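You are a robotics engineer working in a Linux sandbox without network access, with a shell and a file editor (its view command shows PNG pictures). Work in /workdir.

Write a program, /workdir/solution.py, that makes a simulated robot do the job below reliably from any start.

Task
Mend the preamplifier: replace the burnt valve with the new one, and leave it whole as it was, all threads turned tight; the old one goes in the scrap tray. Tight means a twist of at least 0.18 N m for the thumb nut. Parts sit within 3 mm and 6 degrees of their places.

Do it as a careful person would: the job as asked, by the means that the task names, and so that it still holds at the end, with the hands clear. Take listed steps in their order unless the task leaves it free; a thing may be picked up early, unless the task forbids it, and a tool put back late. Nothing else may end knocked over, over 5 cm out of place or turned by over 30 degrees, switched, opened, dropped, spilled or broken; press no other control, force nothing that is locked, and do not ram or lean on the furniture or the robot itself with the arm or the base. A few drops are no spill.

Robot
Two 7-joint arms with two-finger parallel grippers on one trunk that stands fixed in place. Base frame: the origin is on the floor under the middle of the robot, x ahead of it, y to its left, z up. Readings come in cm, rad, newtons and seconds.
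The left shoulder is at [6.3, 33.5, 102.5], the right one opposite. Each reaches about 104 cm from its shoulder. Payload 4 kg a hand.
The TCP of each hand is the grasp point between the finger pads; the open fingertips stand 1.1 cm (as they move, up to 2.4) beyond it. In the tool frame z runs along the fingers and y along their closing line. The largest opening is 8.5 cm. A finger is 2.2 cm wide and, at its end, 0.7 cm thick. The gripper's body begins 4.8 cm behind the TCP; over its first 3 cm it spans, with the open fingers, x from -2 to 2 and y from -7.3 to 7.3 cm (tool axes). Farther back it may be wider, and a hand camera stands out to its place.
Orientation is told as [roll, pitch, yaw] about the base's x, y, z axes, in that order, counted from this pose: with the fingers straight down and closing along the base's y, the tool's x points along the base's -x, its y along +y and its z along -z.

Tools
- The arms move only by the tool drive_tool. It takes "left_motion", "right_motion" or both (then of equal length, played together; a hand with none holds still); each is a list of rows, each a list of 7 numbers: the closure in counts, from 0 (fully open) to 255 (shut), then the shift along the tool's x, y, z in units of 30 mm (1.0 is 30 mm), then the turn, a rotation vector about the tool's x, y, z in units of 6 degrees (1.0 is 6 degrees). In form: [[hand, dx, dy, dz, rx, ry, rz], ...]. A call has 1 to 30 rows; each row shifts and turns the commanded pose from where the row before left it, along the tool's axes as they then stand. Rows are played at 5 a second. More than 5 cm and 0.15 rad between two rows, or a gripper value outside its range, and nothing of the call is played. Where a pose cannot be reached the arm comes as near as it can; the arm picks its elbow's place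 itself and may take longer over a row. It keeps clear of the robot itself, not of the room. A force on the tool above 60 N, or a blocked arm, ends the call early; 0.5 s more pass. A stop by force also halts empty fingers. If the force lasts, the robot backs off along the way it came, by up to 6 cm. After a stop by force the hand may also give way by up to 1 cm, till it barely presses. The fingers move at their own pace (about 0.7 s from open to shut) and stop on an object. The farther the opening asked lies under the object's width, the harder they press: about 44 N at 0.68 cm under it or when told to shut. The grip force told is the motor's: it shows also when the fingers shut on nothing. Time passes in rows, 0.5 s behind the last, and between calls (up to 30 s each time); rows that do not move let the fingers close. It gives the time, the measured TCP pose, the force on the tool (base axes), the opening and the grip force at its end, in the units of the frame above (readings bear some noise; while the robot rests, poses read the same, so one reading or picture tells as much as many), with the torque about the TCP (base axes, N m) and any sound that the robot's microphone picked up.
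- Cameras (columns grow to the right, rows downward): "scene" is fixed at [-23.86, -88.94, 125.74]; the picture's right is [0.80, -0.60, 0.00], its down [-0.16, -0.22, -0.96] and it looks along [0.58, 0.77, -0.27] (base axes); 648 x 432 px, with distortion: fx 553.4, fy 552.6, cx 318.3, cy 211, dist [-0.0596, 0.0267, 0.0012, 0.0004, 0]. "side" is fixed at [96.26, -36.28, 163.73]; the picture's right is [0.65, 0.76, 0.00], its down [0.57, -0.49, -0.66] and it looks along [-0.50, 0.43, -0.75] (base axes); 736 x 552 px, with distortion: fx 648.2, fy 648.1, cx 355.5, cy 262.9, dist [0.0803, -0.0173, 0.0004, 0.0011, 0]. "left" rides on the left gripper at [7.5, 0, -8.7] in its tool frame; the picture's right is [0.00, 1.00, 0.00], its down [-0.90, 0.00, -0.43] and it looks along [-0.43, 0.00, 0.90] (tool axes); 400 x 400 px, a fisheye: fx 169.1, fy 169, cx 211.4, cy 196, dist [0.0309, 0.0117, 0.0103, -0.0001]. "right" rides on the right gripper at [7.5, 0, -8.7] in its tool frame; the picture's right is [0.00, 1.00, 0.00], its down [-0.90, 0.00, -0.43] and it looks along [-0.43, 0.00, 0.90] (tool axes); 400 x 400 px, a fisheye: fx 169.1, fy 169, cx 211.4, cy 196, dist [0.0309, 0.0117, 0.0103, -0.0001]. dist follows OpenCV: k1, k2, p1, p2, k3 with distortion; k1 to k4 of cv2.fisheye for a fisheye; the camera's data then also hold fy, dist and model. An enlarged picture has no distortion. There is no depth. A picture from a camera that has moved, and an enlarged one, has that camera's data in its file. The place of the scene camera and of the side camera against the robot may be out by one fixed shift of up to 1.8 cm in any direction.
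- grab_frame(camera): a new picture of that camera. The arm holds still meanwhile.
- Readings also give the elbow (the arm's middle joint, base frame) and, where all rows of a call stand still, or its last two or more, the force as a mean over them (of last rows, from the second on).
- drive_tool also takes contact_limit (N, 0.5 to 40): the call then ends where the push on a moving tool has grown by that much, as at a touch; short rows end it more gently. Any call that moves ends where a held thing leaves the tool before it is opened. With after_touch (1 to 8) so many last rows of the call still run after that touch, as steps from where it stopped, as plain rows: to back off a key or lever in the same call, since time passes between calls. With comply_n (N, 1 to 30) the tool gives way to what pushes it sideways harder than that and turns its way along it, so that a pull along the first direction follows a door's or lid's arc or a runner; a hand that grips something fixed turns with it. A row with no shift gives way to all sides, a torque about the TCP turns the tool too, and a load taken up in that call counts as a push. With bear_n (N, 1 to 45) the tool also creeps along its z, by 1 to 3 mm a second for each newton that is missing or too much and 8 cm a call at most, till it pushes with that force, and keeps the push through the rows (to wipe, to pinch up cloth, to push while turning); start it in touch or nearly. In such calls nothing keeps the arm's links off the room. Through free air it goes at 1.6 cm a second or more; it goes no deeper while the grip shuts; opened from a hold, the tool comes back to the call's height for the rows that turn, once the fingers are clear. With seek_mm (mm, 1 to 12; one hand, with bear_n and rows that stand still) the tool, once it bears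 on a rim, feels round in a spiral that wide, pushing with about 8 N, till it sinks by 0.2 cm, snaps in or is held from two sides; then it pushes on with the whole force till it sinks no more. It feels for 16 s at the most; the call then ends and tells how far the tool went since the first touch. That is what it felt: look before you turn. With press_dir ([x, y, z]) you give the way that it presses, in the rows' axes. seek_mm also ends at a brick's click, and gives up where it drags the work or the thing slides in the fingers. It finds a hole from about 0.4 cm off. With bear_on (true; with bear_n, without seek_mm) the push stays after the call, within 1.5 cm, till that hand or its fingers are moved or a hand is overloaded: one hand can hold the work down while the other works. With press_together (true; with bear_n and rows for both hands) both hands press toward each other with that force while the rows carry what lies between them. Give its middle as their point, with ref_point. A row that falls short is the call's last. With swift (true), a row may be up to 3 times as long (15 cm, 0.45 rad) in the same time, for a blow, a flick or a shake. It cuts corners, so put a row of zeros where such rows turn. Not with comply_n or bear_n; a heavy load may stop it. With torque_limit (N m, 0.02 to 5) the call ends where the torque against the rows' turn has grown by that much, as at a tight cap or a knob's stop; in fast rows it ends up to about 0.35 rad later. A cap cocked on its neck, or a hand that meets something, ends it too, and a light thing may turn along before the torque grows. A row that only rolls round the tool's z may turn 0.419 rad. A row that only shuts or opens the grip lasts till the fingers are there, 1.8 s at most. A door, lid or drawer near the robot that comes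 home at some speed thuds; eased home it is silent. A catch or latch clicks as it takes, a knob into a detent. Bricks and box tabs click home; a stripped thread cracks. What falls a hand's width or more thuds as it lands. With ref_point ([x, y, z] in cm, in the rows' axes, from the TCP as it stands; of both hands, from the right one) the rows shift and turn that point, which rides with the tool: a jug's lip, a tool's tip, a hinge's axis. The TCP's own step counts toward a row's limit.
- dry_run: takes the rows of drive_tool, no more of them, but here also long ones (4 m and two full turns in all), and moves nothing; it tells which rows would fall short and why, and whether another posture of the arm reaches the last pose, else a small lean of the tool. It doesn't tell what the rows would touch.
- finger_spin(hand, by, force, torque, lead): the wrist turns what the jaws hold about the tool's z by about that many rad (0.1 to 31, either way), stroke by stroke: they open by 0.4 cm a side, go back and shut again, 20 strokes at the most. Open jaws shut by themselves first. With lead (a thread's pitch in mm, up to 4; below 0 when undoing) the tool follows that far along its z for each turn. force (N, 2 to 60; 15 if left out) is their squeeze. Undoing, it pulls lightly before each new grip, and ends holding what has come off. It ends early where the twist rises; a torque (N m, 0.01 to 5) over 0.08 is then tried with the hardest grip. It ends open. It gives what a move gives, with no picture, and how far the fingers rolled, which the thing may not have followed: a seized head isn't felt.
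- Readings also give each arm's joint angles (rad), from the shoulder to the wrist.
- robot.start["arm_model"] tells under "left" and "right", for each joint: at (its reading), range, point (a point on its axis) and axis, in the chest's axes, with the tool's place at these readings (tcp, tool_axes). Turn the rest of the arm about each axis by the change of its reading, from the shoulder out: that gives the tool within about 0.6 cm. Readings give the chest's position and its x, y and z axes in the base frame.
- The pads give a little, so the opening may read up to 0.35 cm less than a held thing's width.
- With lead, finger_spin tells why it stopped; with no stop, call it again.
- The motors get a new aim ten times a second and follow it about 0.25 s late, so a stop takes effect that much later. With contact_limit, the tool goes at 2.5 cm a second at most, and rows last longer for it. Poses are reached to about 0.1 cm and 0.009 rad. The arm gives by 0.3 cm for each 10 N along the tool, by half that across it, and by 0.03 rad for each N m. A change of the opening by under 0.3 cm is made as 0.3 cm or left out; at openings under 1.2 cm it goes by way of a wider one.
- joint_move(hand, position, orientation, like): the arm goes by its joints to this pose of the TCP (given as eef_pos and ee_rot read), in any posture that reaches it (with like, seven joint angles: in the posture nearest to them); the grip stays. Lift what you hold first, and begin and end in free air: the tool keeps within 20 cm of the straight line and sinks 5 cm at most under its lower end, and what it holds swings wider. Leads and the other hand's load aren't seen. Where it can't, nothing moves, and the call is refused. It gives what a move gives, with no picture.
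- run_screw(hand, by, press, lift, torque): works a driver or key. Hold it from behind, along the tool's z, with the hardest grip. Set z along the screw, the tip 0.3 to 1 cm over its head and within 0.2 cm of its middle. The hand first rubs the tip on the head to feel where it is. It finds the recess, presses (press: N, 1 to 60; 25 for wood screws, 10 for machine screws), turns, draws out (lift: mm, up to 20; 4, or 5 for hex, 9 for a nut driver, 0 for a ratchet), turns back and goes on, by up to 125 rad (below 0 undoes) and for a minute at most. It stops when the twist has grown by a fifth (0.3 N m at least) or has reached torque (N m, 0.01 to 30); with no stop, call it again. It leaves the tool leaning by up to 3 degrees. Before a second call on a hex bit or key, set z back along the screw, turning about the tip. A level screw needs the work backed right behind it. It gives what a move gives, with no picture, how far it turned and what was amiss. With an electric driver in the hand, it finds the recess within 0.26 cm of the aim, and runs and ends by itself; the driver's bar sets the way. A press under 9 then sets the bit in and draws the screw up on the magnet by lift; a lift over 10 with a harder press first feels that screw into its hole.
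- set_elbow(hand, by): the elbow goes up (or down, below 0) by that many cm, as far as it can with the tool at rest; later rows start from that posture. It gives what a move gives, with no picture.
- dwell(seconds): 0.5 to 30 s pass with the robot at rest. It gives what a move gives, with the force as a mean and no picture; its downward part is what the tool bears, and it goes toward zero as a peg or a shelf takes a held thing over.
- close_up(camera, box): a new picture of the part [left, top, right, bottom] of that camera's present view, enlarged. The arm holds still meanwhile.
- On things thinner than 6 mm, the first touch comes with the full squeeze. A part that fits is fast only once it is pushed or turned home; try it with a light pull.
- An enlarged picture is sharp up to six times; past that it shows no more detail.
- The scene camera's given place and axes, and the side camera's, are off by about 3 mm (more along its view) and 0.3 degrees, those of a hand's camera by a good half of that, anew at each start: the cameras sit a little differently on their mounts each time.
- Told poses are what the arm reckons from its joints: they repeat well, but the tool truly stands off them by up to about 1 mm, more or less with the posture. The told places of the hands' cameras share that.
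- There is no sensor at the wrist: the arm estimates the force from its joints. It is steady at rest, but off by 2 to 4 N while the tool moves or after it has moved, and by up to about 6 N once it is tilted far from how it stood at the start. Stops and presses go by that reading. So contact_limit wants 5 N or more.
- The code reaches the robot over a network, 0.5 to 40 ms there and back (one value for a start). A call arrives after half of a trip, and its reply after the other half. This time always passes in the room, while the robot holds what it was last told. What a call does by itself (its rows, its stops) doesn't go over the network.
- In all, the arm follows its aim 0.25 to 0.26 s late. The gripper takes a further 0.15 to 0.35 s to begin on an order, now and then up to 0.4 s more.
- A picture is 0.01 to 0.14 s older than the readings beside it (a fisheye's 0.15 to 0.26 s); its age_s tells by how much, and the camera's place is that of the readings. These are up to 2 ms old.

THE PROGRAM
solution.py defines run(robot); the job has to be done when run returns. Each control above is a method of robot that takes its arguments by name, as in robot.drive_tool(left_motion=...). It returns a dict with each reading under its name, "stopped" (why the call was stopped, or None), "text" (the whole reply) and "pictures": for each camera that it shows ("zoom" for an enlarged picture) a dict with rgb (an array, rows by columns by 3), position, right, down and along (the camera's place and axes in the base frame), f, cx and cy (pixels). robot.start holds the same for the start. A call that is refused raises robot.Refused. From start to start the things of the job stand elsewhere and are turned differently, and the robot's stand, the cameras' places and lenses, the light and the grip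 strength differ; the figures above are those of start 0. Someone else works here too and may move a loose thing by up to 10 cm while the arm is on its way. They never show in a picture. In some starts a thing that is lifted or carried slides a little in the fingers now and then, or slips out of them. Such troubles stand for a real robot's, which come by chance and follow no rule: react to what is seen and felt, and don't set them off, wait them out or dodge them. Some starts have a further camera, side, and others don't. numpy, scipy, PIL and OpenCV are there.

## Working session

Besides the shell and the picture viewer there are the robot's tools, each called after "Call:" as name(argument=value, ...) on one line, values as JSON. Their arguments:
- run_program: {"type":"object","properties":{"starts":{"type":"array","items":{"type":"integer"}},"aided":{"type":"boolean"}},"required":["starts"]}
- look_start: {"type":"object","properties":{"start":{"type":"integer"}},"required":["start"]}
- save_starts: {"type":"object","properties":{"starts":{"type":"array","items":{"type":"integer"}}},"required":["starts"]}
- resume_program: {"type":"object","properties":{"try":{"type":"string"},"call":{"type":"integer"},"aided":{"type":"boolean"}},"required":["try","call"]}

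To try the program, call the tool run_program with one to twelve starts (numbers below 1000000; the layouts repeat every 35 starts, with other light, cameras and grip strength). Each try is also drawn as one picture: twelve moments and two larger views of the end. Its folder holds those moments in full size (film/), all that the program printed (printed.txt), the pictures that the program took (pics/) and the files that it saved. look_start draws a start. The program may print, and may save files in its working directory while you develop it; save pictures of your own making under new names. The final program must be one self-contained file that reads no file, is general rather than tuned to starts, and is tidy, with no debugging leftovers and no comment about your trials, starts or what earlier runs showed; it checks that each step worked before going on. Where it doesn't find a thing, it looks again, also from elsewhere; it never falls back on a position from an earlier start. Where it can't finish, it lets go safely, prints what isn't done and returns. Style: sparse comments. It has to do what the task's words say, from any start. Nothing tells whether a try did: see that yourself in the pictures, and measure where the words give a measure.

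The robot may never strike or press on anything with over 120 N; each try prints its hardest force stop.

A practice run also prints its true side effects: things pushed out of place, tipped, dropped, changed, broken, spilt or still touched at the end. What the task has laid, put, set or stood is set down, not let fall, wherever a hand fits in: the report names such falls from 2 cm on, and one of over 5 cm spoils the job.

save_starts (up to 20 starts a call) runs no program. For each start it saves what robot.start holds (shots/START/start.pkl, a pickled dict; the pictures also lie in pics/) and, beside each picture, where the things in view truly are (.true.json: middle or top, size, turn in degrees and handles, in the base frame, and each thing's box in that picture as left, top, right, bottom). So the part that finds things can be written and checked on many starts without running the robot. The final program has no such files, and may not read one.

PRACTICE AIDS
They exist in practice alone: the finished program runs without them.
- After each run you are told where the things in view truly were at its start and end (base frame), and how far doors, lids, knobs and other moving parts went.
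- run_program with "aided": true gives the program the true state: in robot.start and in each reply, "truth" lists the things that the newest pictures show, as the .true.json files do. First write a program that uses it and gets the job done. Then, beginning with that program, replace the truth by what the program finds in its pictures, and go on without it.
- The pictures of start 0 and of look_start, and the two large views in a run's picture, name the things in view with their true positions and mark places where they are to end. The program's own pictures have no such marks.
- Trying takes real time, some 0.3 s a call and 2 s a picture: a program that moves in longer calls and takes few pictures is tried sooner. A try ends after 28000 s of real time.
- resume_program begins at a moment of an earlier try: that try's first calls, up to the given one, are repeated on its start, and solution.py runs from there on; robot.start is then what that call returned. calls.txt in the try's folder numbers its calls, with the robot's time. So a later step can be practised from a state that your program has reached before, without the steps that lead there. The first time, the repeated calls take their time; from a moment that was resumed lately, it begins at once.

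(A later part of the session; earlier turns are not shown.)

Call:
run_program(starts=[911,912,915,919,922,923,926,927,929,930,931,933])

```text
start 911: the program ran to its end; ended at 1777 s after 794 calls; force stops 0; side effects: none; picture: runs/060_start911/film.png
truly, at the start (base frame, cm): preamplifier chassis middle [61.4, -1.4, 84.1], turned -91.0 degrees; valve cage middle [59.5, -1.4, 85.4], turned -91.0 degrees; valve middle [59.6, 3.1, 85.0], turned -91.0 degrees; valve middle [59.5, -1.4, 85.0], turned -91.0 degrees; valve middle [65.5, -19.0, 80.9], turned -91.0 degrees; thumb nut middle [59.7, 6.8, 90.6], turned -91.0 degrees; thumb nut middle [59.3, -9.6, 90.6], turned -91.0 degrees; burnt valve middle [59.4, -5.9, 85.0], turned -91.0 degrees; scrap tray top [57.2, -28.5, 77.3], turned -91.0 degrees; scrap tray middle [57.2, -28.5, 78.4], turned -91.0 degrees; preamplifier service board middle [61.4, -1.4, 77.1], turned -91.0 degrees; cassette deck rewind button middle [79.5, 13.5, 82.6], slid to -0.0 (shut 0.0, open 0.2); cassette deck play button middle [79.5, 9.5, 82.6], slid to -0.0 (shut 0.0, open 0.2)
truly, at the end (base frame, cm): preamplifier chassis middle [61.4, -1.4, 84.1], turned -92.0 degrees; valve cage middle [59.5, -1.3, 85.4], turned -92.0 degrees; valve middle [59.7, 3.1, 85.0], turned -92.0 degrees; valve middle [59.5, -1.4, 85.0], turned -92.0 degrees; valve middle [59.4, -5.9, 85.0], turned -91.0 degrees; thumb nut middle [59.8, 6.8, 90.6], turned -123.0 degrees; thumb nut middle [59.3, -9.6, 90.6], turned -133.0 degrees; burnt valve middle [57.2, -28.5, 78.8], turned 78.0 degrees; scrap tray top [57.3, -28.5, 77.3], turned -91.0 degrees; preamplifier leaflet middle [62.9, 59.0, 89.3], turned -94.0 degrees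; scrap tray middle [57.3, -28.5, 78.4], turned -91.0 degrees
truly, parts that move: cassette deck rewind button slides from 0 (shut) to 2 (open) mm: -0 at the start, -0 to -0 on the way, -0 at the end; cassette deck play button slides from 0 (shut) to 2 (open) mm: -0 at the start, -0 to -0 on the way, -0 at the end; cassette deck dub button slides from 0 (shut) to 2 (open) mm: -0 at the start, -0 to -0 on the way, -0 at the end; cassette deck stop button slides from 0 (shut) to 2 (open) mm: -0 at the start, -0 to -0 on the way, -0 at the end; cassette deck input knob turns from 0 (shut) to 270 (open) degrees: 162 at the start, 162 to 162 on the way, 162 at the end; cassette deck forward button slides from 0 (shut) to 2 (open) mm: -0 at the start, -0 to -0 on the way, -0 at the end; cassette deck power switch turns from 0 (shut) to 50 (open) degrees: 0 at the start, 0 to 0 on the way, 0 at the end; battery drawer slides from 0 (shut) to 336 (open) mm: 0 at the start, 0 to 0 on the way, 0 at the end
Done: find the amplifier.
Done: take off the left nut.
Done: take off the right nut.
Done: take off the cage.
Done: take off the clamp bar.
Done: find the burnt valve.
Done: put the burnt valve in the tray.
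Done: plug in the new valve.
Done: put back the clamp bar.
Done: put back the cage.
Done: screw on the left nut.
Done: screw on the right nut.

start 912: the program ran to its end; ended at 1753 s after 782 calls; force stops 0; side effects: none; picture: runs/060_start912/film.png
truly, at the start (base frame, cm): preamplifier chassis middle [61.9, 13.9, 84.1], turned -92.0 degrees; valve cage middle [60.0, 14.0, 85.4], turned -92.0 degrees; valve middle [60.1, 18.5, 85.0], turned -92.0 degrees; valve middle [60.0, 14.0, 85.0], turned -92.0 degrees; valve middle [65.7, -3.8, 80.9], turned -92.0 degrees; thumb nut middle [60.3, 22.2, 90.6], turned -92.0 degrees; thumb nut middle [59.6, 5.8, 90.6], turned -92.0 degrees; burnt valve middle [59.8, 9.5, 85.0], turned -92.0 degrees; scrap tray top [57.3, -13.1, 77.3], turned -92.0 degrees; scrap tray middle [57.3, -13.1, 78.4], turned -92.0 degrees
truly, at the end (base frame, cm): preamplifier chassis middle [61.9, 13.9, 84.1], turned -92.0 degrees; valve cage middle [60.0, 13.9, 85.4], turned -92.0 degrees; valve middle [60.2, 18.5, 85.0], turned -92.0 degrees; valve middle [60.0, 14.0, 85.0], turned -92.0 degrees; valve middle [59.8, 9.5, 85.0], turned -92.0 degrees; thumb nut middle [60.3, 22.2, 90.6], turned -111.0 degrees; thumb nut middle [59.6, 5.8, 90.6], turned -22.0 degrees; burnt valve middle [58.7, -13.0, 78.8], turned 15.0 degrees; scrap tray top [57.3, -13.1, 77.3], turned -92.0 degrees; drum sampler erase button middle [78.5, -42.5, 80.7], slid to -0.0 (shut 0.0, open 0.2)
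truly, parts that move: drum sampler erase button slides from 0 (shut) to 2 (open) mm: -0 at the start, -0 to -0 on the way, -0 at the end; cassette deck forward button slides from 0 (shut) to 2 (open) mm: -0 at the start, -0 to -0 on the way, -0 at the end; cassette deck play button slides from 0 (shut) to 2 (open) mm: -0 at the start, -0 to -0 on the way, -0 at the end; cassette deck stop button slides from 0 (shut) to 2 (open) mm: -0 at the start, -0 to -0 on the way, -0 at the end; cassette deck rewind button slides from 0 (shut) to 2 (open) mm: -0 at the start, -0 to -0 on the way, -0 at the end; cassette deck dub button slides from 0 (shut) to 2 (open) mm: -0 at the start, -0 to -0 on the way, -0 at the end; cassette deck power switch turns from 0 (shut) to 50 (open) degrees: 0 at the start, 0 to 0 on the way, 0 at the end; cassette deck input knob turns from 0 (shut) to 270 (open) degrees: 162 at the start, 162 to 162 on the way, 162 at the end
Done: find the amplifier.
Done: take off the left nut.
Done: take off the right nut.
Done: take off the cage.
Done: take off the clamp bar.
Done: find the burnt valve.
Done: put the burnt valve in the tray.
Done: plug in the new valve.
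Done: put back the clamp bar.
Done: put back the cage.
Done: screw on the left nut.
Done: screw on the right nut.

start 915: the program ran to its end; ended at 1629 s after 772 calls; force stops 0; side effects: none; picture: runs/060_start915/film.png
truly, at the start (base frame, cm): preamplifier chassis middle [66.2, 11.1, 84.1], turned -88.0 degrees; valve cage middle [64.3, 11.1, 85.4], turned -88.0 degrees; valve middle [64.1, 15.6, 85.0], turned -88.0 degrees; valve middle [64.3, 11.1, 85.0], turned -88.0 degrees; valve middle [71.4, -6.2, 80.9], turned -88.0 degrees; thumb nut middle [63.9, 19.3, 90.6], turned -88.0 degrees; thumb nut middle [64.6, 2.9, 90.6], turned -88.0 degrees; burnt valve middle [64.5, 6.6, 85.0], turned -88.0 degrees; scrap tray top [63.8, -16.2, 77.3], turned -88.0 degrees; scrap tray middle [63.8, -16.2, 78.4], turned -88.0 degrees
truly, at the end (base frame, cm): preamplifier chassis middle [66.2, 11.1, 84.1], turned -88.0 degrees; valve cage middle [64.3, 11.0, 85.4], turned -88.0 degrees; valve middle [64.1, 15.5, 85.0], turned -88.0 degrees; valve middle [64.3, 11.1, 85.0], turned -88.0 degrees; valve middle [64.5, 6.6, 85.0], turned -88.0 degrees; thumb nut middle [63.9, 19.2, 90.6], turned -68.0 degrees; thumb nut middle [64.6, 2.9, 90.6], turned -174.0 degrees; burnt valve middle [64.5, -15.7, 78.8], turned 25.0 degrees; scrap tray top [63.8, -16.2, 77.3], turned -88.0 degrees
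truly, parts that move: cassette deck forward button slides from 0 (shut) to 2 (open) mm: -0 at the start, -0 to -0 on the way, -0 at the end; cassette deck stop button slides from 0 (shut) to 2 (open) mm: -0 at the start, -0 to -0 on the way, -0 at the end; cassette deck play button slides from 0 (shut) to 2 (open) mm: -0 at the start, -0 to -0 on the way, -0 at the end; cassette deck dub button slides from 0 (shut) to 2 (open) mm: -0 at the start, -0 to -0 on the way, -0 at the end; cassette deck rewind button slides from 0 (shut) to 2 (open) mm: -0 at the start, -0 to -0 on the way, -0 at the end; cassette deck input knob turns from 0 (shut) to 270 (open) degrees: 162 at the start, 162 to 162 on the way, 162 at the end; disc writer write button slides from 0 (shut) to 2 (open) mm: -0 at the start, -0 to -0 on the way, -0 at the end; cassette deck power switch turns from 0 (shut) to 50 (open) degrees: 0 at the start, 0 to 0 on the way, 0 at the end
Done: find the amplifier.
Done: take off the left nut.
Done: take off the right nut.
Done: take off the cage.
Done: take off the clamp bar.
Done: find the burnt valve.
Done: put the burnt valve in the tray.
Done: plug in the new valve.
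Done: put back the clamp bar.
Done: put back the cage.
Done: screw on the left nut.
Done: screw on the right nut.

start 919: the program ran to its end; ended at 1755 s after 765 calls; force stops 0; side effects: none; picture: runs/060_start919/film.png
truly, at the start (base frame, cm): preamplifier chassis middle [61.0, 3.4, 84.1], turned -88.0 degrees; valve cage middle [59.1, 3.3, 85.4], turned -88.0 degrees; valve middle [58.9, 7.8, 85.0], turned -88.0 degrees; valve middle [59.1, 3.3, 85.0], turned -88.0 degrees; valve middle [66.2, -14.0, 80.9], turned -88.0 degrees; thumb nut middle [58.8, 11.5, 90.6], turned -88.0 degrees; thumb nut middle [59.4, -4.9, 90.6], turned -88.0 degrees; burnt valve middle [59.3, -1.2, 85.0], turned -88.0 degrees; scrap tray top [58.5, -24.0, 77.3], turned -88.0 degrees; preamplifier service board middle [61.0, 3.4, 77.1], turned -88.0 degrees
truly, at the end (base frame, cm): preamplifier chassis middle [61.0, 3.3, 84.1], turned -88.0 degrees; valve cage middle [59.1, 3.2, 85.4], turned -88.0 degrees; valve middle [58.9, 7.8, 85.0], turned -88.0 degrees; valve middle [59.1, 3.3, 85.0], turned -88.0 degrees; valve middle [59.3, -1.2, 85.0], turned -76.0 degrees; thumb nut middle [58.8, 11.5, 90.6], turned 83.0 degrees; thumb nut middle [59.4, -4.9, 90.6], turned -62.0 degrees; burnt valve middle [58.3, -23.5, 78.8], turned 29.0 degrees; scrap tray top [58.5, -24.0, 77.3], turned -88.0 degrees; preamplifier leaflet middle [61.9, 63.0, 89.3], turned -89.0 degrees; scrap tray middle [58.5, -24.0, 78.4], turned -88.0 degrees
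truly, parts that move: cassette deck forward button slides from 0 (shut) to 2 (open) mm: -0 at the start, -0 to -0 on the way, -0 at the end; cassette deck play button slides from 0 (shut) to 2 (open) mm: -0 at the start, -0 to -0 on the way, -0 at the end; cassette deck stop button slides from 0 (shut) to 2 (open) mm: -0 at the start, -0 to -0 on the way, -0 at the end; cassette deck rewind button slides from 0 (shut) to 2 (open) mm: -0 at the start, -0 to -0 on the way, -0 at the end; cassette deck dub button slides from 0 (shut) to 2 (open) mm: -0 at the start, -0 to -0 on the way, -0 at the end; cassette deck input knob turns from 0 (shut) to 270 (open) degrees: 162 at the start, 162 to 162 on the way, 162 at the end; cable tester test button slides from 0 (shut) to 2 (open) mm: -0 at the start, -0 to -0 on the way, -0 at the end; play well lid turns from 0 (shut) to 100 (open) degrees: -0 at the start, -0 to -0 on the way, -0 at the end
Done: find the amplifier.
Done: take off the left nut.
Done: take off the right nut.
Done: take off the cage.
Done: take off the clamp bar.
Done: find the burnt valve.
Done: put the burnt valve in the tray.
Done: plug in the new valve.
Done: put back the clamp bar.
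Done: put back the cage.
Done: screw on the left nut.
Done: screw on the right nut.

start 922: the program ran to its end; ended at 1912 s after 841 calls; force stops 0; side effects: none; picture: runs/060_start922/film.png
truly, at the start (base frame, cm): preamplifier chassis middle [63.3, -5.2, 84.1], turned -91.0 degrees; valve cage middle [61.4, -5.2, 85.4], turned -91.0 degrees; valve middle [61.4, -0.7, 85.0], turned -91.0 degrees; valve middle [61.4, -5.2, 85.0], turned -91.0 degrees; valve middle [67.5, -22.8, 80.9], turned -91.0 degrees; thumb nut middle [61.5, 3.0, 90.6], turned -91.0 degrees; thumb nut middle [61.3, -13.4, 90.6], turned -91.0 degrees; burnt valve middle [61.3, -9.7, 85.0], turned -91.0 degrees; scrap tray top [59.4, -32.4, 77.3], turned -91.0 degrees
truly, at the end (base frame, cm): preamplifier chassis middle [63.3, -5.2, 84.1], turned -91.0 degrees; valve cage middle [61.4, -5.2, 85.4], turned -91.0 degrees; valve middle [61.5, -0.7, 85.0], turned -91.0 degrees; valve middle [61.4, -5.2, 85.0], turned -91.0 degrees; valve middle [61.3, -9.7, 85.0], turned -91.0 degrees; thumb nut middle [61.5, 3.0, 90.6], turned 154.0 degrees; thumb nut middle [61.3, -13.4, 90.6], turned -133.0 degrees; burnt valve middle [57.9, -33.0, 78.8], turned -1.0 degrees; scrap tray top [59.4, -32.4, 77.3], turned -91.0 degrees; preamplifier leaflet middle [61.5, 54.4, 89.3], turned -92.0 degrees; scrap tray middle [59.4, -32.4, 78.4], turned -91.0 degrees; disc writer verify button middle [78.0, -35.3, 80.2], slid to -0.0 (shut 0.0, open 0.2)
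truly, parts that move: cassette deck dub button slides from 0 (shut) to 2 (open) mm: -0 at the start, -0 to -0 on the way, -0 at the end; cassette deck input knob turns from 0 (shut) to 270 (open) degrees: 162 at the start, 162 to 162 on the way, 162 at the end; cassette deck stop button slides from 0 (shut) to 2 (open) mm: -0 at the start, -0 to -0 on the way, -0 at the end; cassette deck forward button slides from 0 (shut) to 2 (open) mm: -0 at the start, -0 to -0 on the way, -0 at the end; cassette deck play button slides from 0 (shut) to 2 (open) mm: -0 at the start, -0 to -0 on the way, -0 at the end; cassette deck rewind button slides from 0 (shut) to 2 (open) mm: -0 at the start, -0 to -0 on the way, -0 at the end; disc writer write button slides from 0 (shut) to 2 (open) mm: -0 at the start, -0 to -0 on the way, -0 at the end; disc writer verify button slides from 0 (shut) to 2 (open) mm: -0 at the start, -0 to -0 on the way, -0 at the end
Done: find the amplifier.
Done: take off the left nut.
Done: take off the right nut.
Done: take off the cage.
Done: take off the clamp bar.
Done: find the burnt valve.
Done: put the burnt valve in the tray.
Done: plug in the new valve.
Done: put back the clamp bar.
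Done: put back the cage.
Done: screw on the left nut.
Done: screw on the right nut.

start 923: the program ran to its end; ended at 1688 s after 811 calls; force stops 0; side effects: none; picture: runs/060_start923/film.png
truly, at the start (base frame, cm): preamplifier chassis middle [51.0, 50.1, 84.1], turned -44.0 degrees; valve cage middle [49.7, 48.7, 85.4], turned -44.0 degrees; valve middle [46.5, 51.9, 85.0], turned -44.0 degrees; valve middle [49.7, 48.7, 85.0], turned -44.0 degrees; valve middle [66.7, 41.1, 80.9], turned -44.0 degrees; thumb nut middle [43.8, 54.4, 90.6], turned -44.0 degrees; thumb nut middle [55.6, 43.0, 90.6], turned -44.0 degrees; burnt valve middle [52.9, 45.6, 85.0], turned -44.0 degrees; scrap tray top [68.1, 28.6, 77.3], turned -44.0 degrees; cassette deck forward button middle [59.4, 67.2, 82.6], slid to -0.0 (shut 0.0, open 0.2); cassette deck play button middle [56.6, 70.0, 82.6], slid to -0.0 (shut 0.0, open 0.2); cassette deck stop button middle [62.2, 64.3, 82.6], slid to -0.0 (shut 0.0, open 0.2); cassette deck rewind button middle [53.7, 72.8, 82.6], slid to -0.0 (shut 0.0, open 0.2); preamplifier service board middle [51.0, 50.1, 77.1], turned -44.0 degrees; cassette deck dub button middle [65.1, 61.5, 82.6], slid to -0.0 (shut 0.0, open 0.2); cassette deck power switch middle [49.4, 79.1, 83.5], turned to 0.0 degrees (shut 0.0, open 50.0)
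truly, at the end (base frame, cm): preamplifier chassis middle [51.0, 50.1, 84.1], turned -44.0 degrees; valve cage middle [49.7, 48.8, 85.4], turned -44.0 degrees; valve middle [46.5, 51.9, 85.0], turned -44.0 degrees; valve middle [49.7, 48.7, 85.0], turned -44.0 degrees; valve middle [52.9, 45.6, 85.0], turned -44.0 degrees; thumb nut middle [43.8, 54.5, 90.6], turned -61.0 degrees; thumb nut middle [55.6, 43.0, 90.6], turned -169.0 degrees; burnt valve middle [68.5, 28.8, 78.8], turned 72.0 degrees; scrap tray top [68.1, 28.6, 77.3], turned -44.0 degrees; preamplifier service board middle [51.0, 50.1, 77.1], turned -44.0 degrees; cassette deck dub button middle [65.1, 61.5, 82.6], slid to -0.0 (shut 0.0, open 0.2); cassette deck input knob middle [71.1, 57.6, 83.1], turned to 162.0 degrees (shut 0.0, open 270.0); cassette deck stop button middle [62.2, 64.3, 82.6], slid to -0.0 (shut 0.0, open 0.2); scrap tray middle [68.1, 28.6, 78.4], turned -44.0 degrees; cassette deck forward button middle [59.4, 67.2, 82.6], slid to -0.0 (shut 0.0, open 0.2)
truly, parts that move: cassette deck forward button slides from 0 (shut) to 2 (open) mm: -0 at the start, -0 to -0 on the way, -0 at the end; cassette deck play button slides from 0 (shut) to 2 (open) mm: -0 at the start, -0 to -0 on the way, -0 at the end; cassette deck stop button slides from 0 (shut) to 2 (open) mm: -0 at the start, -0 to -0 on the way, -0 at the end; cassette deck rewind button slides from 0 (shut) to 2 (open) mm: -0 at the start, -0 to -0 on the way, -0 at the end; cassette deck dub button slides from 0 (shut) to 2 (open) mm: -0 at the start, -0 to -0 on the way, -0 at the end; cassette deck power switch turns from 0 (shut) to 50 (open) degrees: 0 at the start, 0 to 0 on the way, 0 at the end; cassette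 deck input knob turns from 0 (shut) to 270 (open) degrees: 162 at the start, 162 to 162 on the way, 162 at the end; battery drawer slides from 0 (shut) to 336 (open) mm: 0 at the start, 0 to 0 on the way, 0 at the end
Done: find the amplifier.
Done: take off the left nut.
Done: take off the right nut.
Done: take off the cage.
Trouble: the clamp bar left the fingers.
Done: take off the clamp bar.
Done: find the burnt valve.
Done: put the burnt valve in the tray.
Done: plug in the new valve.
Done: put back the clamp bar.
Done: put back the cage.
Trouble: the left nut left the fingers.
Done: screw on the left nut.
Done: screw on the right nut.

start 926: the program ran to its end; ended at 1601 s after 735 calls; force stops 0; side effects: none; picture: runs/060_start926/film.png
truly, at the start (base frame, cm): preamplifier chassis middle [50.2, 57.5, 84.1], turned -47.0 degrees; valve cage middle [48.8, 56.2, 85.4], turned -47.0 degrees; valve middle [45.7, 59.5, 85.0], turned -47.0 degrees; valve middle [48.8, 56.2, 85.0], turned -47.0 degrees; valve middle [65.5, 47.9, 80.9], turned -47.0 degrees; thumb nut middle [43.2, 62.2, 90.6], turned -47.0 degrees; thumb nut middle [54.4, 50.3, 90.6], turned -47.0 degrees; burnt valve middle [51.9, 53.0, 85.0], turned -47.0 degrees; scrap tray top [66.3, 35.3, 77.3], turned -47.0 degrees; preamplifier service board middle [50.2, 57.5, 77.1], turned -47.0 degrees; cassette deck forward button middle [59.4, 74.2, 82.6], slid to -0.0 (shut 0.0, open 0.2); cassette deck play button middle [56.6, 77.1, 82.6], slid to -0.0 (shut 0.0, open 0.2); cassette deck stop button middle [62.2, 71.4, 82.6], slid to -0.0 (shut 0.0, open 0.2)
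truly, at the end (base frame, cm): preamplifier chassis middle [50.2, 57.5, 84.1], turned -47.0 degrees; valve cage middle [48.9, 56.2, 85.4], turned -47.0 degrees; valve middle [45.7, 59.5, 85.0], turned -47.0 degrees; valve middle [48.8, 56.2, 85.0], turned -47.0 degrees; valve middle [51.9, 52.9, 85.0], turned -47.0 degrees; thumb nut middle [43.2, 62.2, 90.6], turned 114.0 degrees; thumb nut middle [54.4, 50.2, 90.6], turned -148.0 degrees; burnt valve middle [66.3, 35.7, 78.8], turned 69.0 degrees; scrap tray top [66.3, 35.3, 77.3], turned -47.0 degrees; scrap tray middle [66.3, 35.3, 78.4], turned -47.0 degrees; preamplifier service board middle [50.2, 57.5, 77.1], turned -47.0 degrees
truly, parts that move: cassette deck forward button slides from 0 (shut) to 2 (open) mm: -0 at the start, -0 to -0 on the way, -0 at the end; cassette deck play button slides from 0 (shut) to 2 (open) mm: -0 at the start, -0 to -0 on the way, -0 at the end; cassette deck stop button slides from 0 (shut) to 2 (open) mm: -0 at the start, -0 to -0 on the way, -0 at the end; cassette deck dub button slides from 0 (shut) to 2 (open) mm: -0 at the start, -0 to -0 on the way, -0 at the end; cassette deck input knob turns from 0 (shut) to 270 (open) degrees: 162 at the start, 162 to 162 on the way, 162 at the end; cassette deck rewind button slides from 0 (shut) to 2 (open) mm: -0 at the start, -0 to -0 on the way, -0 at the end; cassette deck power switch turns from 0 (shut) to 50 (open) degrees: 0 at the start, 0 to 0 on the way, 0 at the end; cable tester test button slides from 0 (shut) to 2 (open) mm: -0 at the start, -0 to -0 on the way, -0 at the end
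Done: find the amplifier.
Done: take off the left nut.
Done: take off the right nut.
Done: take off the cage.
Done: take off the clamp bar.
Done: find the burnt valve.
Done: put the burnt valve in the tray.
Done: plug in the new valve.
Done: put back the clamp bar.
Done: put back the cage.
Done: screw on the left nut.
Done: screw on the right nut.

start 927: the program ran to its end; ended at 1580 s after 729 calls; force stops 0; side effects: none; picture: runs/060_start927/film.png
truly, at the start (base frame, cm): preamplifier chassis middle [61.9, 14.2, 84.1], turned -92.0 degrees; valve cage middle [60.0, 14.3, 85.4], turned -92.0 degrees; valve middle [60.2, 18.8, 85.0], turned -92.0 degrees; valve middle [60.0, 14.3, 85.0], turned -92.0 degrees; valve middle [65.6, -3.5, 80.9], turned -92.0 degrees; thumb nut middle [60.3, 22.5, 90.6], turned -92.0 degrees; thumb nut middle [59.6, 6.1, 90.6], turned -92.0 degrees; burnt valve middle [59.8, 9.8, 85.0], turned -92.0 degrees; scrap tray top [57.2, -12.8, 77.3], turned -92.0 degrees; scrap tray middle [57.2, -12.8, 78.4], turned -92.0 degrees
truly, at the end (base frame, cm): preamplifier chassis middle [61.8, 14.2, 84.1], turned -92.0 degrees; valve cage middle [60.0, 14.3, 85.4], turned -92.0 degrees; valve middle [60.1, 18.8, 85.0], turned -92.0 degrees; valve middle [59.9, 14.3, 85.0], turned -92.0 degrees; valve middle [59.8, 9.8, 85.0], turned -92.0 degrees; thumb nut middle [60.3, 22.5, 90.6], turned -130.0 degrees; thumb nut middle [59.6, 6.1, 90.6], turned 167.0 degrees; burnt valve middle [57.2, -12.9, 78.8], turned -177.0 degrees; scrap tray top [57.2, -12.8, 77.3], turned -92.0 degrees; drum sampler erase button middle [78.5, -42.5, 80.7], slid to -0.0 (shut 0.0, open 0.2)
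truly, parts that move: drum sampler erase button slides from 0 (shut) to 2 (open) mm: -0 at the start, -0 to -0 on the way, -0 at the end; cassette deck forward button slides from 0 (shut) to 2 (open) mm: -0 at the start, -0 to -0 on the way, -0 at the end; cassette deck stop button slides from 0 (shut) to 2 (open) mm: -0 at the start, -0 to -0 on the way, -0 at the end; cassette deck play button slides from 0 (shut) to 2 (open) mm: -0 at the start, -0 to -0 on the way, -0 at the end; cassette deck dub button slides from 0 (shut) to 2 (open) mm: -0 at the start, -0 to -0 on the way, -0 at the end; cassette deck rewind button slides from 0 (shut) to 2 (open) mm: -0 at the start, -0 to -0 on the way, -0 at the end; cassette deck input knob turns from 0 (shut) to 270 (open) degrees: 162 at the start, 162 to 162 on the way, 162 at the end; disc writer write button slides from 0 (shut) to 2 (open) mm: -0 at the start, -0 to -0 on the way, -0 at the end
Done: find the amplifier.
Done: take off the left nut.
Done: take off the right nut.
Done: take off the cage.
Done: take off the clamp bar.
Done: find the burnt valve.
Done: put the burnt valve in the tray.
Done: plug in the new valve.
Done: put back the clamp bar.
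Done: put back the cage.
Done: screw on the left nut.
Done: screw on the right nut.

start 929: the program ran to its end; ended at 1602 s after 789 calls; force stops 0; side effects: none; picture: runs/060_start929/film.png
truly, at the start (base frame, cm): preamplifier chassis middle [66.3, 14.7, 84.1], turned -92.0 degrees; valve cage middle [64.4, 14.7, 85.4], turned -92.0 degrees; valve middle [64.6, 19.2, 85.0], turned -92.0 degrees; valve middle [64.4, 14.7, 85.0], turned -92.0 degrees; valve middle [70.4, -2.9, 80.9], turned -92.0 degrees; thumb nut middle [64.7, 22.9, 90.6], turned -92.0 degrees; thumb nut middle [64.2, 6.5, 90.6], turned -92.0 degrees; burnt valve middle [64.3, 10.2, 85.0], turned -92.0 degrees; scrap tray top [62.1, -12.4, 77.3], turned -92.0 degrees
truly, at the end (base frame, cm): preamplifier chassis middle [66.4, 14.7, 84.1], turned -92.0 degrees; valve cage middle [64.4, 14.7, 85.4], turned -92.0 degrees; valve middle [64.6, 19.2, 85.0], turned -92.0 degrees; valve middle [64.5, 14.7, 85.0], turned -92.0 degrees; valve middle [64.3, 10.2, 85.0], turned -121.0 degrees; thumb nut middle [64.7, 22.9, 90.6], turned 87.0 degrees; thumb nut middle [64.2, 6.5, 90.6], turned -41.0 degrees; burnt valve middle [61.9, -12.3, 78.8], turned 95.0 degrees; scrap tray top [62.1, -12.4, 77.3], turned -92.0 degrees
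truly, parts that move: cassette deck forward button slides from 0 (shut) to 2 (open) mm: -0 at the start, -0 to -0 on the way, -0 at the end; cassette deck play button slides from 0 (shut) to 2 (open) mm: -0 at the start, -0 to -0 on the way, -0 at the end; cassette deck stop button slides from 0 (shut) to 2 (open) mm: -0 at the start, -0 to -0 on the way, -0 at the end; cassette deck rewind button slides from 0 (shut) to 2 (open) mm: -0 at the start, -0 to -0 on the way, -0 at the end; cassette deck dub button slides from 0 (shut) to 2 (open) mm: -0 at the start, -0 to -0 on the way, -0 at the end; cassette deck power switch turns from 0 (shut) to 50 (open) degrees: 0 at the start, 0 to 0 on the way, 0 at the end; cassette deck input knob turns from 0 (shut) to 270 (open) degrees: 162 at the start, 162 to 162 on the way, 162 at the end; disc writer write button slides from 0 (shut) to 2 (open) mm: -0 at the start, -0 to -0 on the way, -0 at the end
Done: find the amplifier.
Done: take off the left nut.
Done: take off the right nut.
Done: take off the cage.
Done: take off the clamp bar.
Done: find the burnt valve.
Done: put the burnt valve in the tray.
Done: plug in the new valve.
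Done: put back the clamp bar.
Done: put back the cage.
Done: screw on the left nut.
Done: screw on the right nut.

start 930: the program ran to its end; ended at 1642 s after 781 calls; force stops 0; side effects: none; picture: runs/060_start930/film.png
truly, at the start (base frame, cm): preamplifier chassis middle [61.2, 8.1, 84.1], turned -92.0 degrees; valve cage middle [59.3, 8.2, 85.4], turned -92.0 degrees; valve middle [59.5, 12.7, 85.0], turned -92.0 degrees; valve middle [59.3, 8.2, 85.0], turned -92.0 degrees; valve middle [65.1, -9.5, 80.9], turned -92.0 degrees; thumb nut middle [59.6, 16.4, 90.6], turned -92.0 degrees; thumb nut middle [59.0, 0.0, 90.6], turned -92.0 degrees; burnt valve middle [59.2, 3.7, 85.0], turned -92.0 degrees; scrap tray top [56.8, -19.0, 77.3], turned -92.0 degrees
truly, at the end (base frame, cm): preamplifier chassis middle [61.2, 8.1, 84.1], turned -92.0 degrees; valve cage middle [59.3, 8.2, 85.4], turned -92.0 degrees; valve middle [59.5, 12.7, 85.0], turned -92.0 degrees; valve middle [59.3, 8.2, 85.0], turned -92.0 degrees; valve middle [59.1, 3.7, 85.0], turned -92.0 degrees; thumb nut middle [59.6, 16.4, 90.6], turned -49.0 degrees; thumb nut middle [59.0, 0.0, 90.6], turned -89.0 degrees; burnt valve middle [56.5, -18.5, 78.8], turned 152.0 degrees; scrap tray top [56.7, -18.9, 77.3], turned -92.0 degrees; scrap tray middle [56.7, -18.9, 78.4], turned -92.0 degrees
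truly, parts that move: cassette deck forward button slides from 0 (shut) to 2 (open) mm: -0 at the start, -0 to -0 on the way, -0 at the end; cassette deck stop button slides from 0 (shut) to 2 (open) mm: -0 at the start, -0 to -0 on the way, -0 at the end; cassette deck play button slides from 0 (shut) to 2 (open) mm: -0 at the start, -0 to -0 on the way, -0 at the end; cassette deck dub button slides from 0 (shut) to 2 (open) mm: -0 at the start, -0 to -0 on the way, -0 at the end; cassette deck rewind button slides from 0 (shut) to 2 (open) mm: -0 at the start, -0 to -0 on the way, -0 at the end; cassette deck input knob turns from 0 (shut) to 270 (open) degrees: 162 at the start, 162 to 162 on the way, 162 at the end; cassette deck power switch turns from 0 (shut) to 50 (open) degrees: 0 at the start, 0 to 0 on the way, 0 at the end; cable tester test button slides from 0 (shut) to 2 (open) mm: -0 at the start, -0 to -0 on the way, -0 at the end
Done: find the amplifier.
Done: take off the left nut.
Done: take off the right nut.
Done: take off the cage.
Done: take off the clamp bar.
Done: find the burnt valve.
Done: put the burnt valve in the tray.
Done: plug in the new valve.
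Done: put back the clamp bar.
Done: put back the cage.
Done: screw on the left nut.
Done: screw on the right nut.

start 931: the program ran to its end; ended at 1600 s after 735 calls; force stops 0; side effects: none; picture: runs/060_start931/film.png
truly, at the start (base frame, cm): preamplifier chassis middle [55.9, 2.4, 84.1], turned -94.0 degrees; valve cage middle [54.0, 2.5, 85.4], turned -94.0 degrees; valve middle [54.3, 7.0, 85.0], turned -94.0 degrees; valve middle [54.0, 2.5, 85.0], turned -94.0 degrees; valve middle [59.1, -15.4, 80.9], turned -94.0 degrees; thumb nut middle [54.6, 10.7, 90.6], turned -94.0 degrees; thumb nut middle [53.4, -5.6, 90.6], turned -94.0 degrees; burnt valve middle [53.7, -1.9, 85.0], turned -94.0 degrees; scrap tray top [50.5, -24.5, 77.3], turned -94.0 degrees; scrap tray middle [50.5, -24.5, 78.4], turned -94.0 degrees
truly, at the end (base frame, cm): preamplifier chassis middle [55.9, 2.4, 84.1], turned -94.0 degrees; valve cage middle [54.0, 2.5, 85.4], turned -94.0 degrees; valve middle [54.3, 7.0, 85.0], turned -94.0 degrees; valve middle [54.0, 2.6, 85.0], turned -94.0 degrees; valve middle [53.7, -1.9, 85.0], turned -94.0 degrees; thumb nut middle [54.6, 10.7, 90.6], turned -144.0 degrees; thumb nut middle [53.4, -5.6, 90.6], turned 171.0 degrees; burnt valve middle [50.5, -24.7, 78.8], turned -178.0 degrees; scrap tray top [50.5, -24.5, 77.3], turned -94.0 degrees; preamplifier leaflet middle [57.4, 61.3, 89.3], turned -95.0 degrees; scrap tray middle [50.5, -24.5, 78.4], turned -94.0 degrees; cable tester test button middle [74.2, 44.5, 80.7], slid to -0.0 (shut 0.0, open 0.2); drum sampler erase button middle [73.5, -47.5, 80.7], slid to -0.0 (shut 0.0, open 0.2); disc writer verify button middle [73.0, -30.3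, 80.2], slid to -0.0 (shut 0.0, open 0.2); cassette deck power switch middle [75.9, 26.0, 83.5], turned to 0.0 degrees (shut 0.0, open 50.0); drum sampler play button middle [76.5, -47.5, 80.7], slid to -0.0 (shut 0.0, open 0.2)
truly, parts that move: cable tester test button slides from 0 (shut) to 2 (open) mm: -0 at the start, -0 to -0 on the way, -0 at the end; cassette deck power switch turns from 0 (shut) to 50 (open) degrees: 0 at the start, 0 to 0 on the way, 0 at the end; drum sampler erase button slides from 0 (shut) to 2 (open) mm: -0 at the start, -0 to -0 on the way, -0 at the end; disc writer verify button slides from 0 (shut) to 2 (open) mm: -0 at the start, -0 to -0 on the way, -0 at the end; drum sampler play button slides from 0 (shut) to 2 (open) mm: -0 at the start, -0 to -0 on the way, -0 at the end; cassette deck dub button slides from 0 (shut) to 2 (open) mm: -0 at the start, -0 to -0 on the way, -0 at the end; cassette deck stop button slides from 0 (shut) to 2 (open) mm: -0 at the start, -0 to -0 on the way, -0 at the end; cassette deck forward button slides from 0 (shut) to 2 (open) mm: -0 at the start, -0 to -0 on the way, -0 at the end
Done: find the amplifier.
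Done: take off the left nut.
Done: take off the right nut.
Done: take off the cage.
Done: take off the clamp bar.
Done: find the burnt valve.
Done: put the burnt valve in the tray.
Done: plug in the new valve.
Done: put back the clamp bar.
Done: put back the cage.
Done: screw on the left nut.
Done: screw on the right nut.

start 933: the program ran to its end; ended at 1670 s after 765 calls; force stops 0; side effects: none; picture: runs/060_start933/film.png
truly, at the start (base frame, cm): preamplifier chassis middle [57.3, 7.0, 84.1], turned -89.0 degrees; valve cage middle [55.4, 7.0, 85.4], turned -89.0 degrees; valve middle [55.3, 11.5, 85.0], turned -89.0 degrees; valve middle [55.4, 7.0, 85.0], turned -89.0 degrees; valve middle [62.3, -10.4, 80.9], turned -89.0 degrees; thumb nut middle [55.2, 15.2, 90.6], turned -89.0 degrees; thumb nut middle [55.6, -1.2, 90.6], turned -89.0 degrees; burnt valve middle [55.5, 2.5, 85.0], turned -89.0 degrees; scrap tray top [54.5, -20.3, 77.3], turned -89.0 degrees; preamplifier service board middle [57.3, 7.0, 77.1], turned -89.0 degrees
truly, at the end (base frame, cm): preamplifier chassis middle [57.3, 7.0, 84.1], turned -89.0 degrees; valve cage middle [55.4, 6.9, 85.4], turned -88.0 degrees; valve middle [55.3, 11.5, 85.0], turned -89.0 degrees; valve middle [55.4, 7.0, 85.0], turned -89.0 degrees; valve middle [55.6, 2.5, 85.0], turned -89.0 degrees; thumb nut middle [55.2, 15.2, 90.6], turned 41.0 degrees; thumb nut middle [55.6, -1.2, 90.6], turned -89.0 degrees; burnt valve middle [55.8, -20.2, 78.8], turned 18.0 degrees; scrap tray top [54.5, -20.3, 77.3], turned -89.0 degrees; drum sampler erase button middle [73.5, -42.5, 80.7], slid to -0.0 (shut 0.0, open 0.2); cassette deck power switch middle [75.9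, 31.0, 83.5], turned to 0.0 degrees (shut 0.0, open 50.0); preamplifier leaflet middle [57.4, 67.5, 89.3], turned -88.0 degrees; scrap tray middle [54.5, -20.3, 78.4], turned -89.0 degrees; cable tester test button middle [74.2, 49.5, 80.7], slid to -0.0 (shut 0.0, open 0.2); drum sampler play button middle [76.5, -42.5, 80.7], slid to -0.0 (shut 0.0, open 0.2); sampler hat pad middle [75.0, -50.6, 80.8], slid to -0.0 (shut 0.0, open 0.2)
truly, parts that move: cassette deck power switch turns from 0 (shut) to 50 (open) degrees: 0 at the start, 0 to 0 on the way, 0 at the end; cable tester test button slides from 0 (shut) to 2 (open) mm: -0 at the start, -0 to -0 on the way, -0 at the end; cassette deck rewind button slides from 0 (shut) to 2 (open) mm: -0 at the start, -0 to -0 on the way, -0 at the end; drum sampler erase button slides from 0 (shut) to 2 (open) mm: -0 at the start, -0 to -0 on the way, -0 at the end; drum sampler play button slides from 0 (shut) to 2 (open) mm: -0 at the start, -0 to -0 on the way, -0 at the end; cassette deck dub button slides from 0 (shut) to 2 (open) mm: -0 at the start, -0 to -0 on the way, -0 at the end; cassette deck stop button slides from 0 (shut) to 2 (open) mm: -0 at the start, -0 to -0 on the way, -0 at the end; cassette deck forward button slides from 0 (shut) to 2 (open) mm: -0 at the start, -0 to -0 on the way, -0 at the end
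Done: find the amplifier.
Done: take off the left nut.
Done: take off the right nut.
Done: take off the cage.
Done: take off the clamp bar.
Done: find the burnt valve.
Done: put the burnt valve in the tray.
Done: plug in the new valve.
Done: put back the clamp bar.
Done: put back the cage.
Done: screw on the left nut.
Done: screw on the right nut.
```

View /workdir/runs/060_start923/film.png

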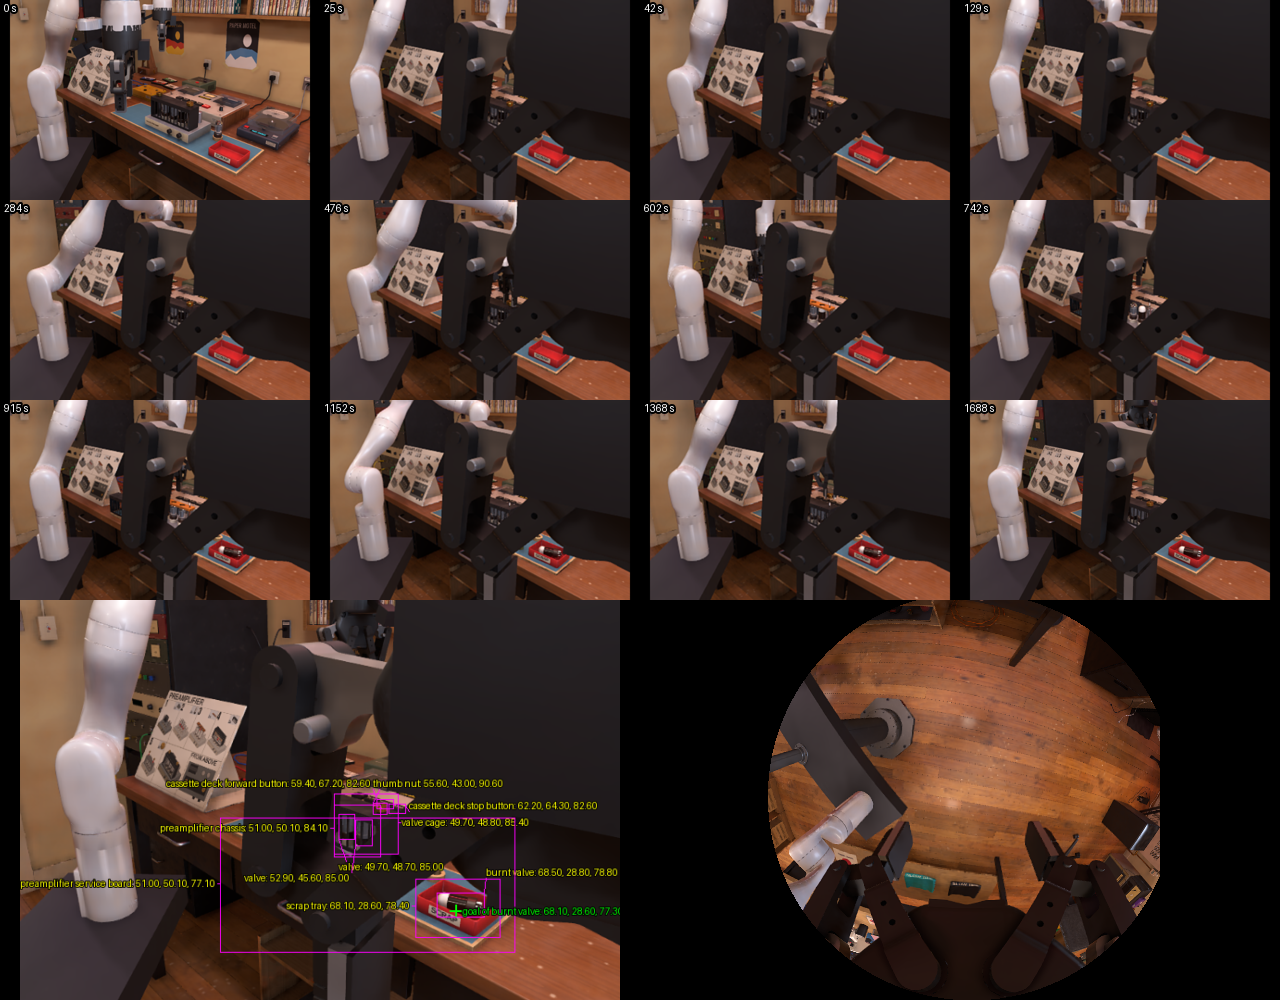

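```bash
cd /workdir && md5sum solution.py final_v10.py runs/060_start933/solution.py && grep -n "open(\|pickle\|truth\|imwrite\|import \|print(" solution.py; grep -n "#" solution.py; grep -c Trouble runs/060_*/printed.txt
```

```text
746ff581cd019277058358852cf4de72  solution.py
746ff581cd019277058358852cf4de72  final_v10.py
746ff581cd019277058358852cf4de72  runs/060_start933/solution.py
2:import functools
3:import itertools
5:import cv2
6:import numpy as np
7:from scipy.ndimage import maximum_filter
8:from scipy.optimize import least_squares
9:from scipy.spatial.transform import Rotation
1523:                print(f'Trouble: {trouble}.')
1555:        print(f'Done: {steps.pop(0)[0]}.')
1557:        print('Not done:', '; '.join(step[0] for step in steps))
1559:        print('Not done: take the hands away.')
11:# The amplifier's frame lies on the mat midway between the studs: x to the right, y away from the robot.
12:# A part's frame lies at the middle of its top.
191:# An outline is an array of edge points, each with the edge's direction, as seen from `eye` in the thing's frame.
1136:    latitude = 0.0  # how far short of the mat a load may be let go; it grows while a step keeps failing
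runs/060_start911/printed.txt:0
runs/060_start912/printed.txt:0
runs/060_start915/printed.txt:0
runs/060_start919/printed.txt:0
runs/060_start922/printed.txt:0
runs/060_start923/printed.txt:2
runs/060_start926/printed.txt:0
runs/060_start927/printed.txt:0
runs/060_start929/printed.txt:0
runs/060_start930/printed.txt:0
runs/060_start931/printed.txt:0
runs/060_start933/printed.txt:0
```

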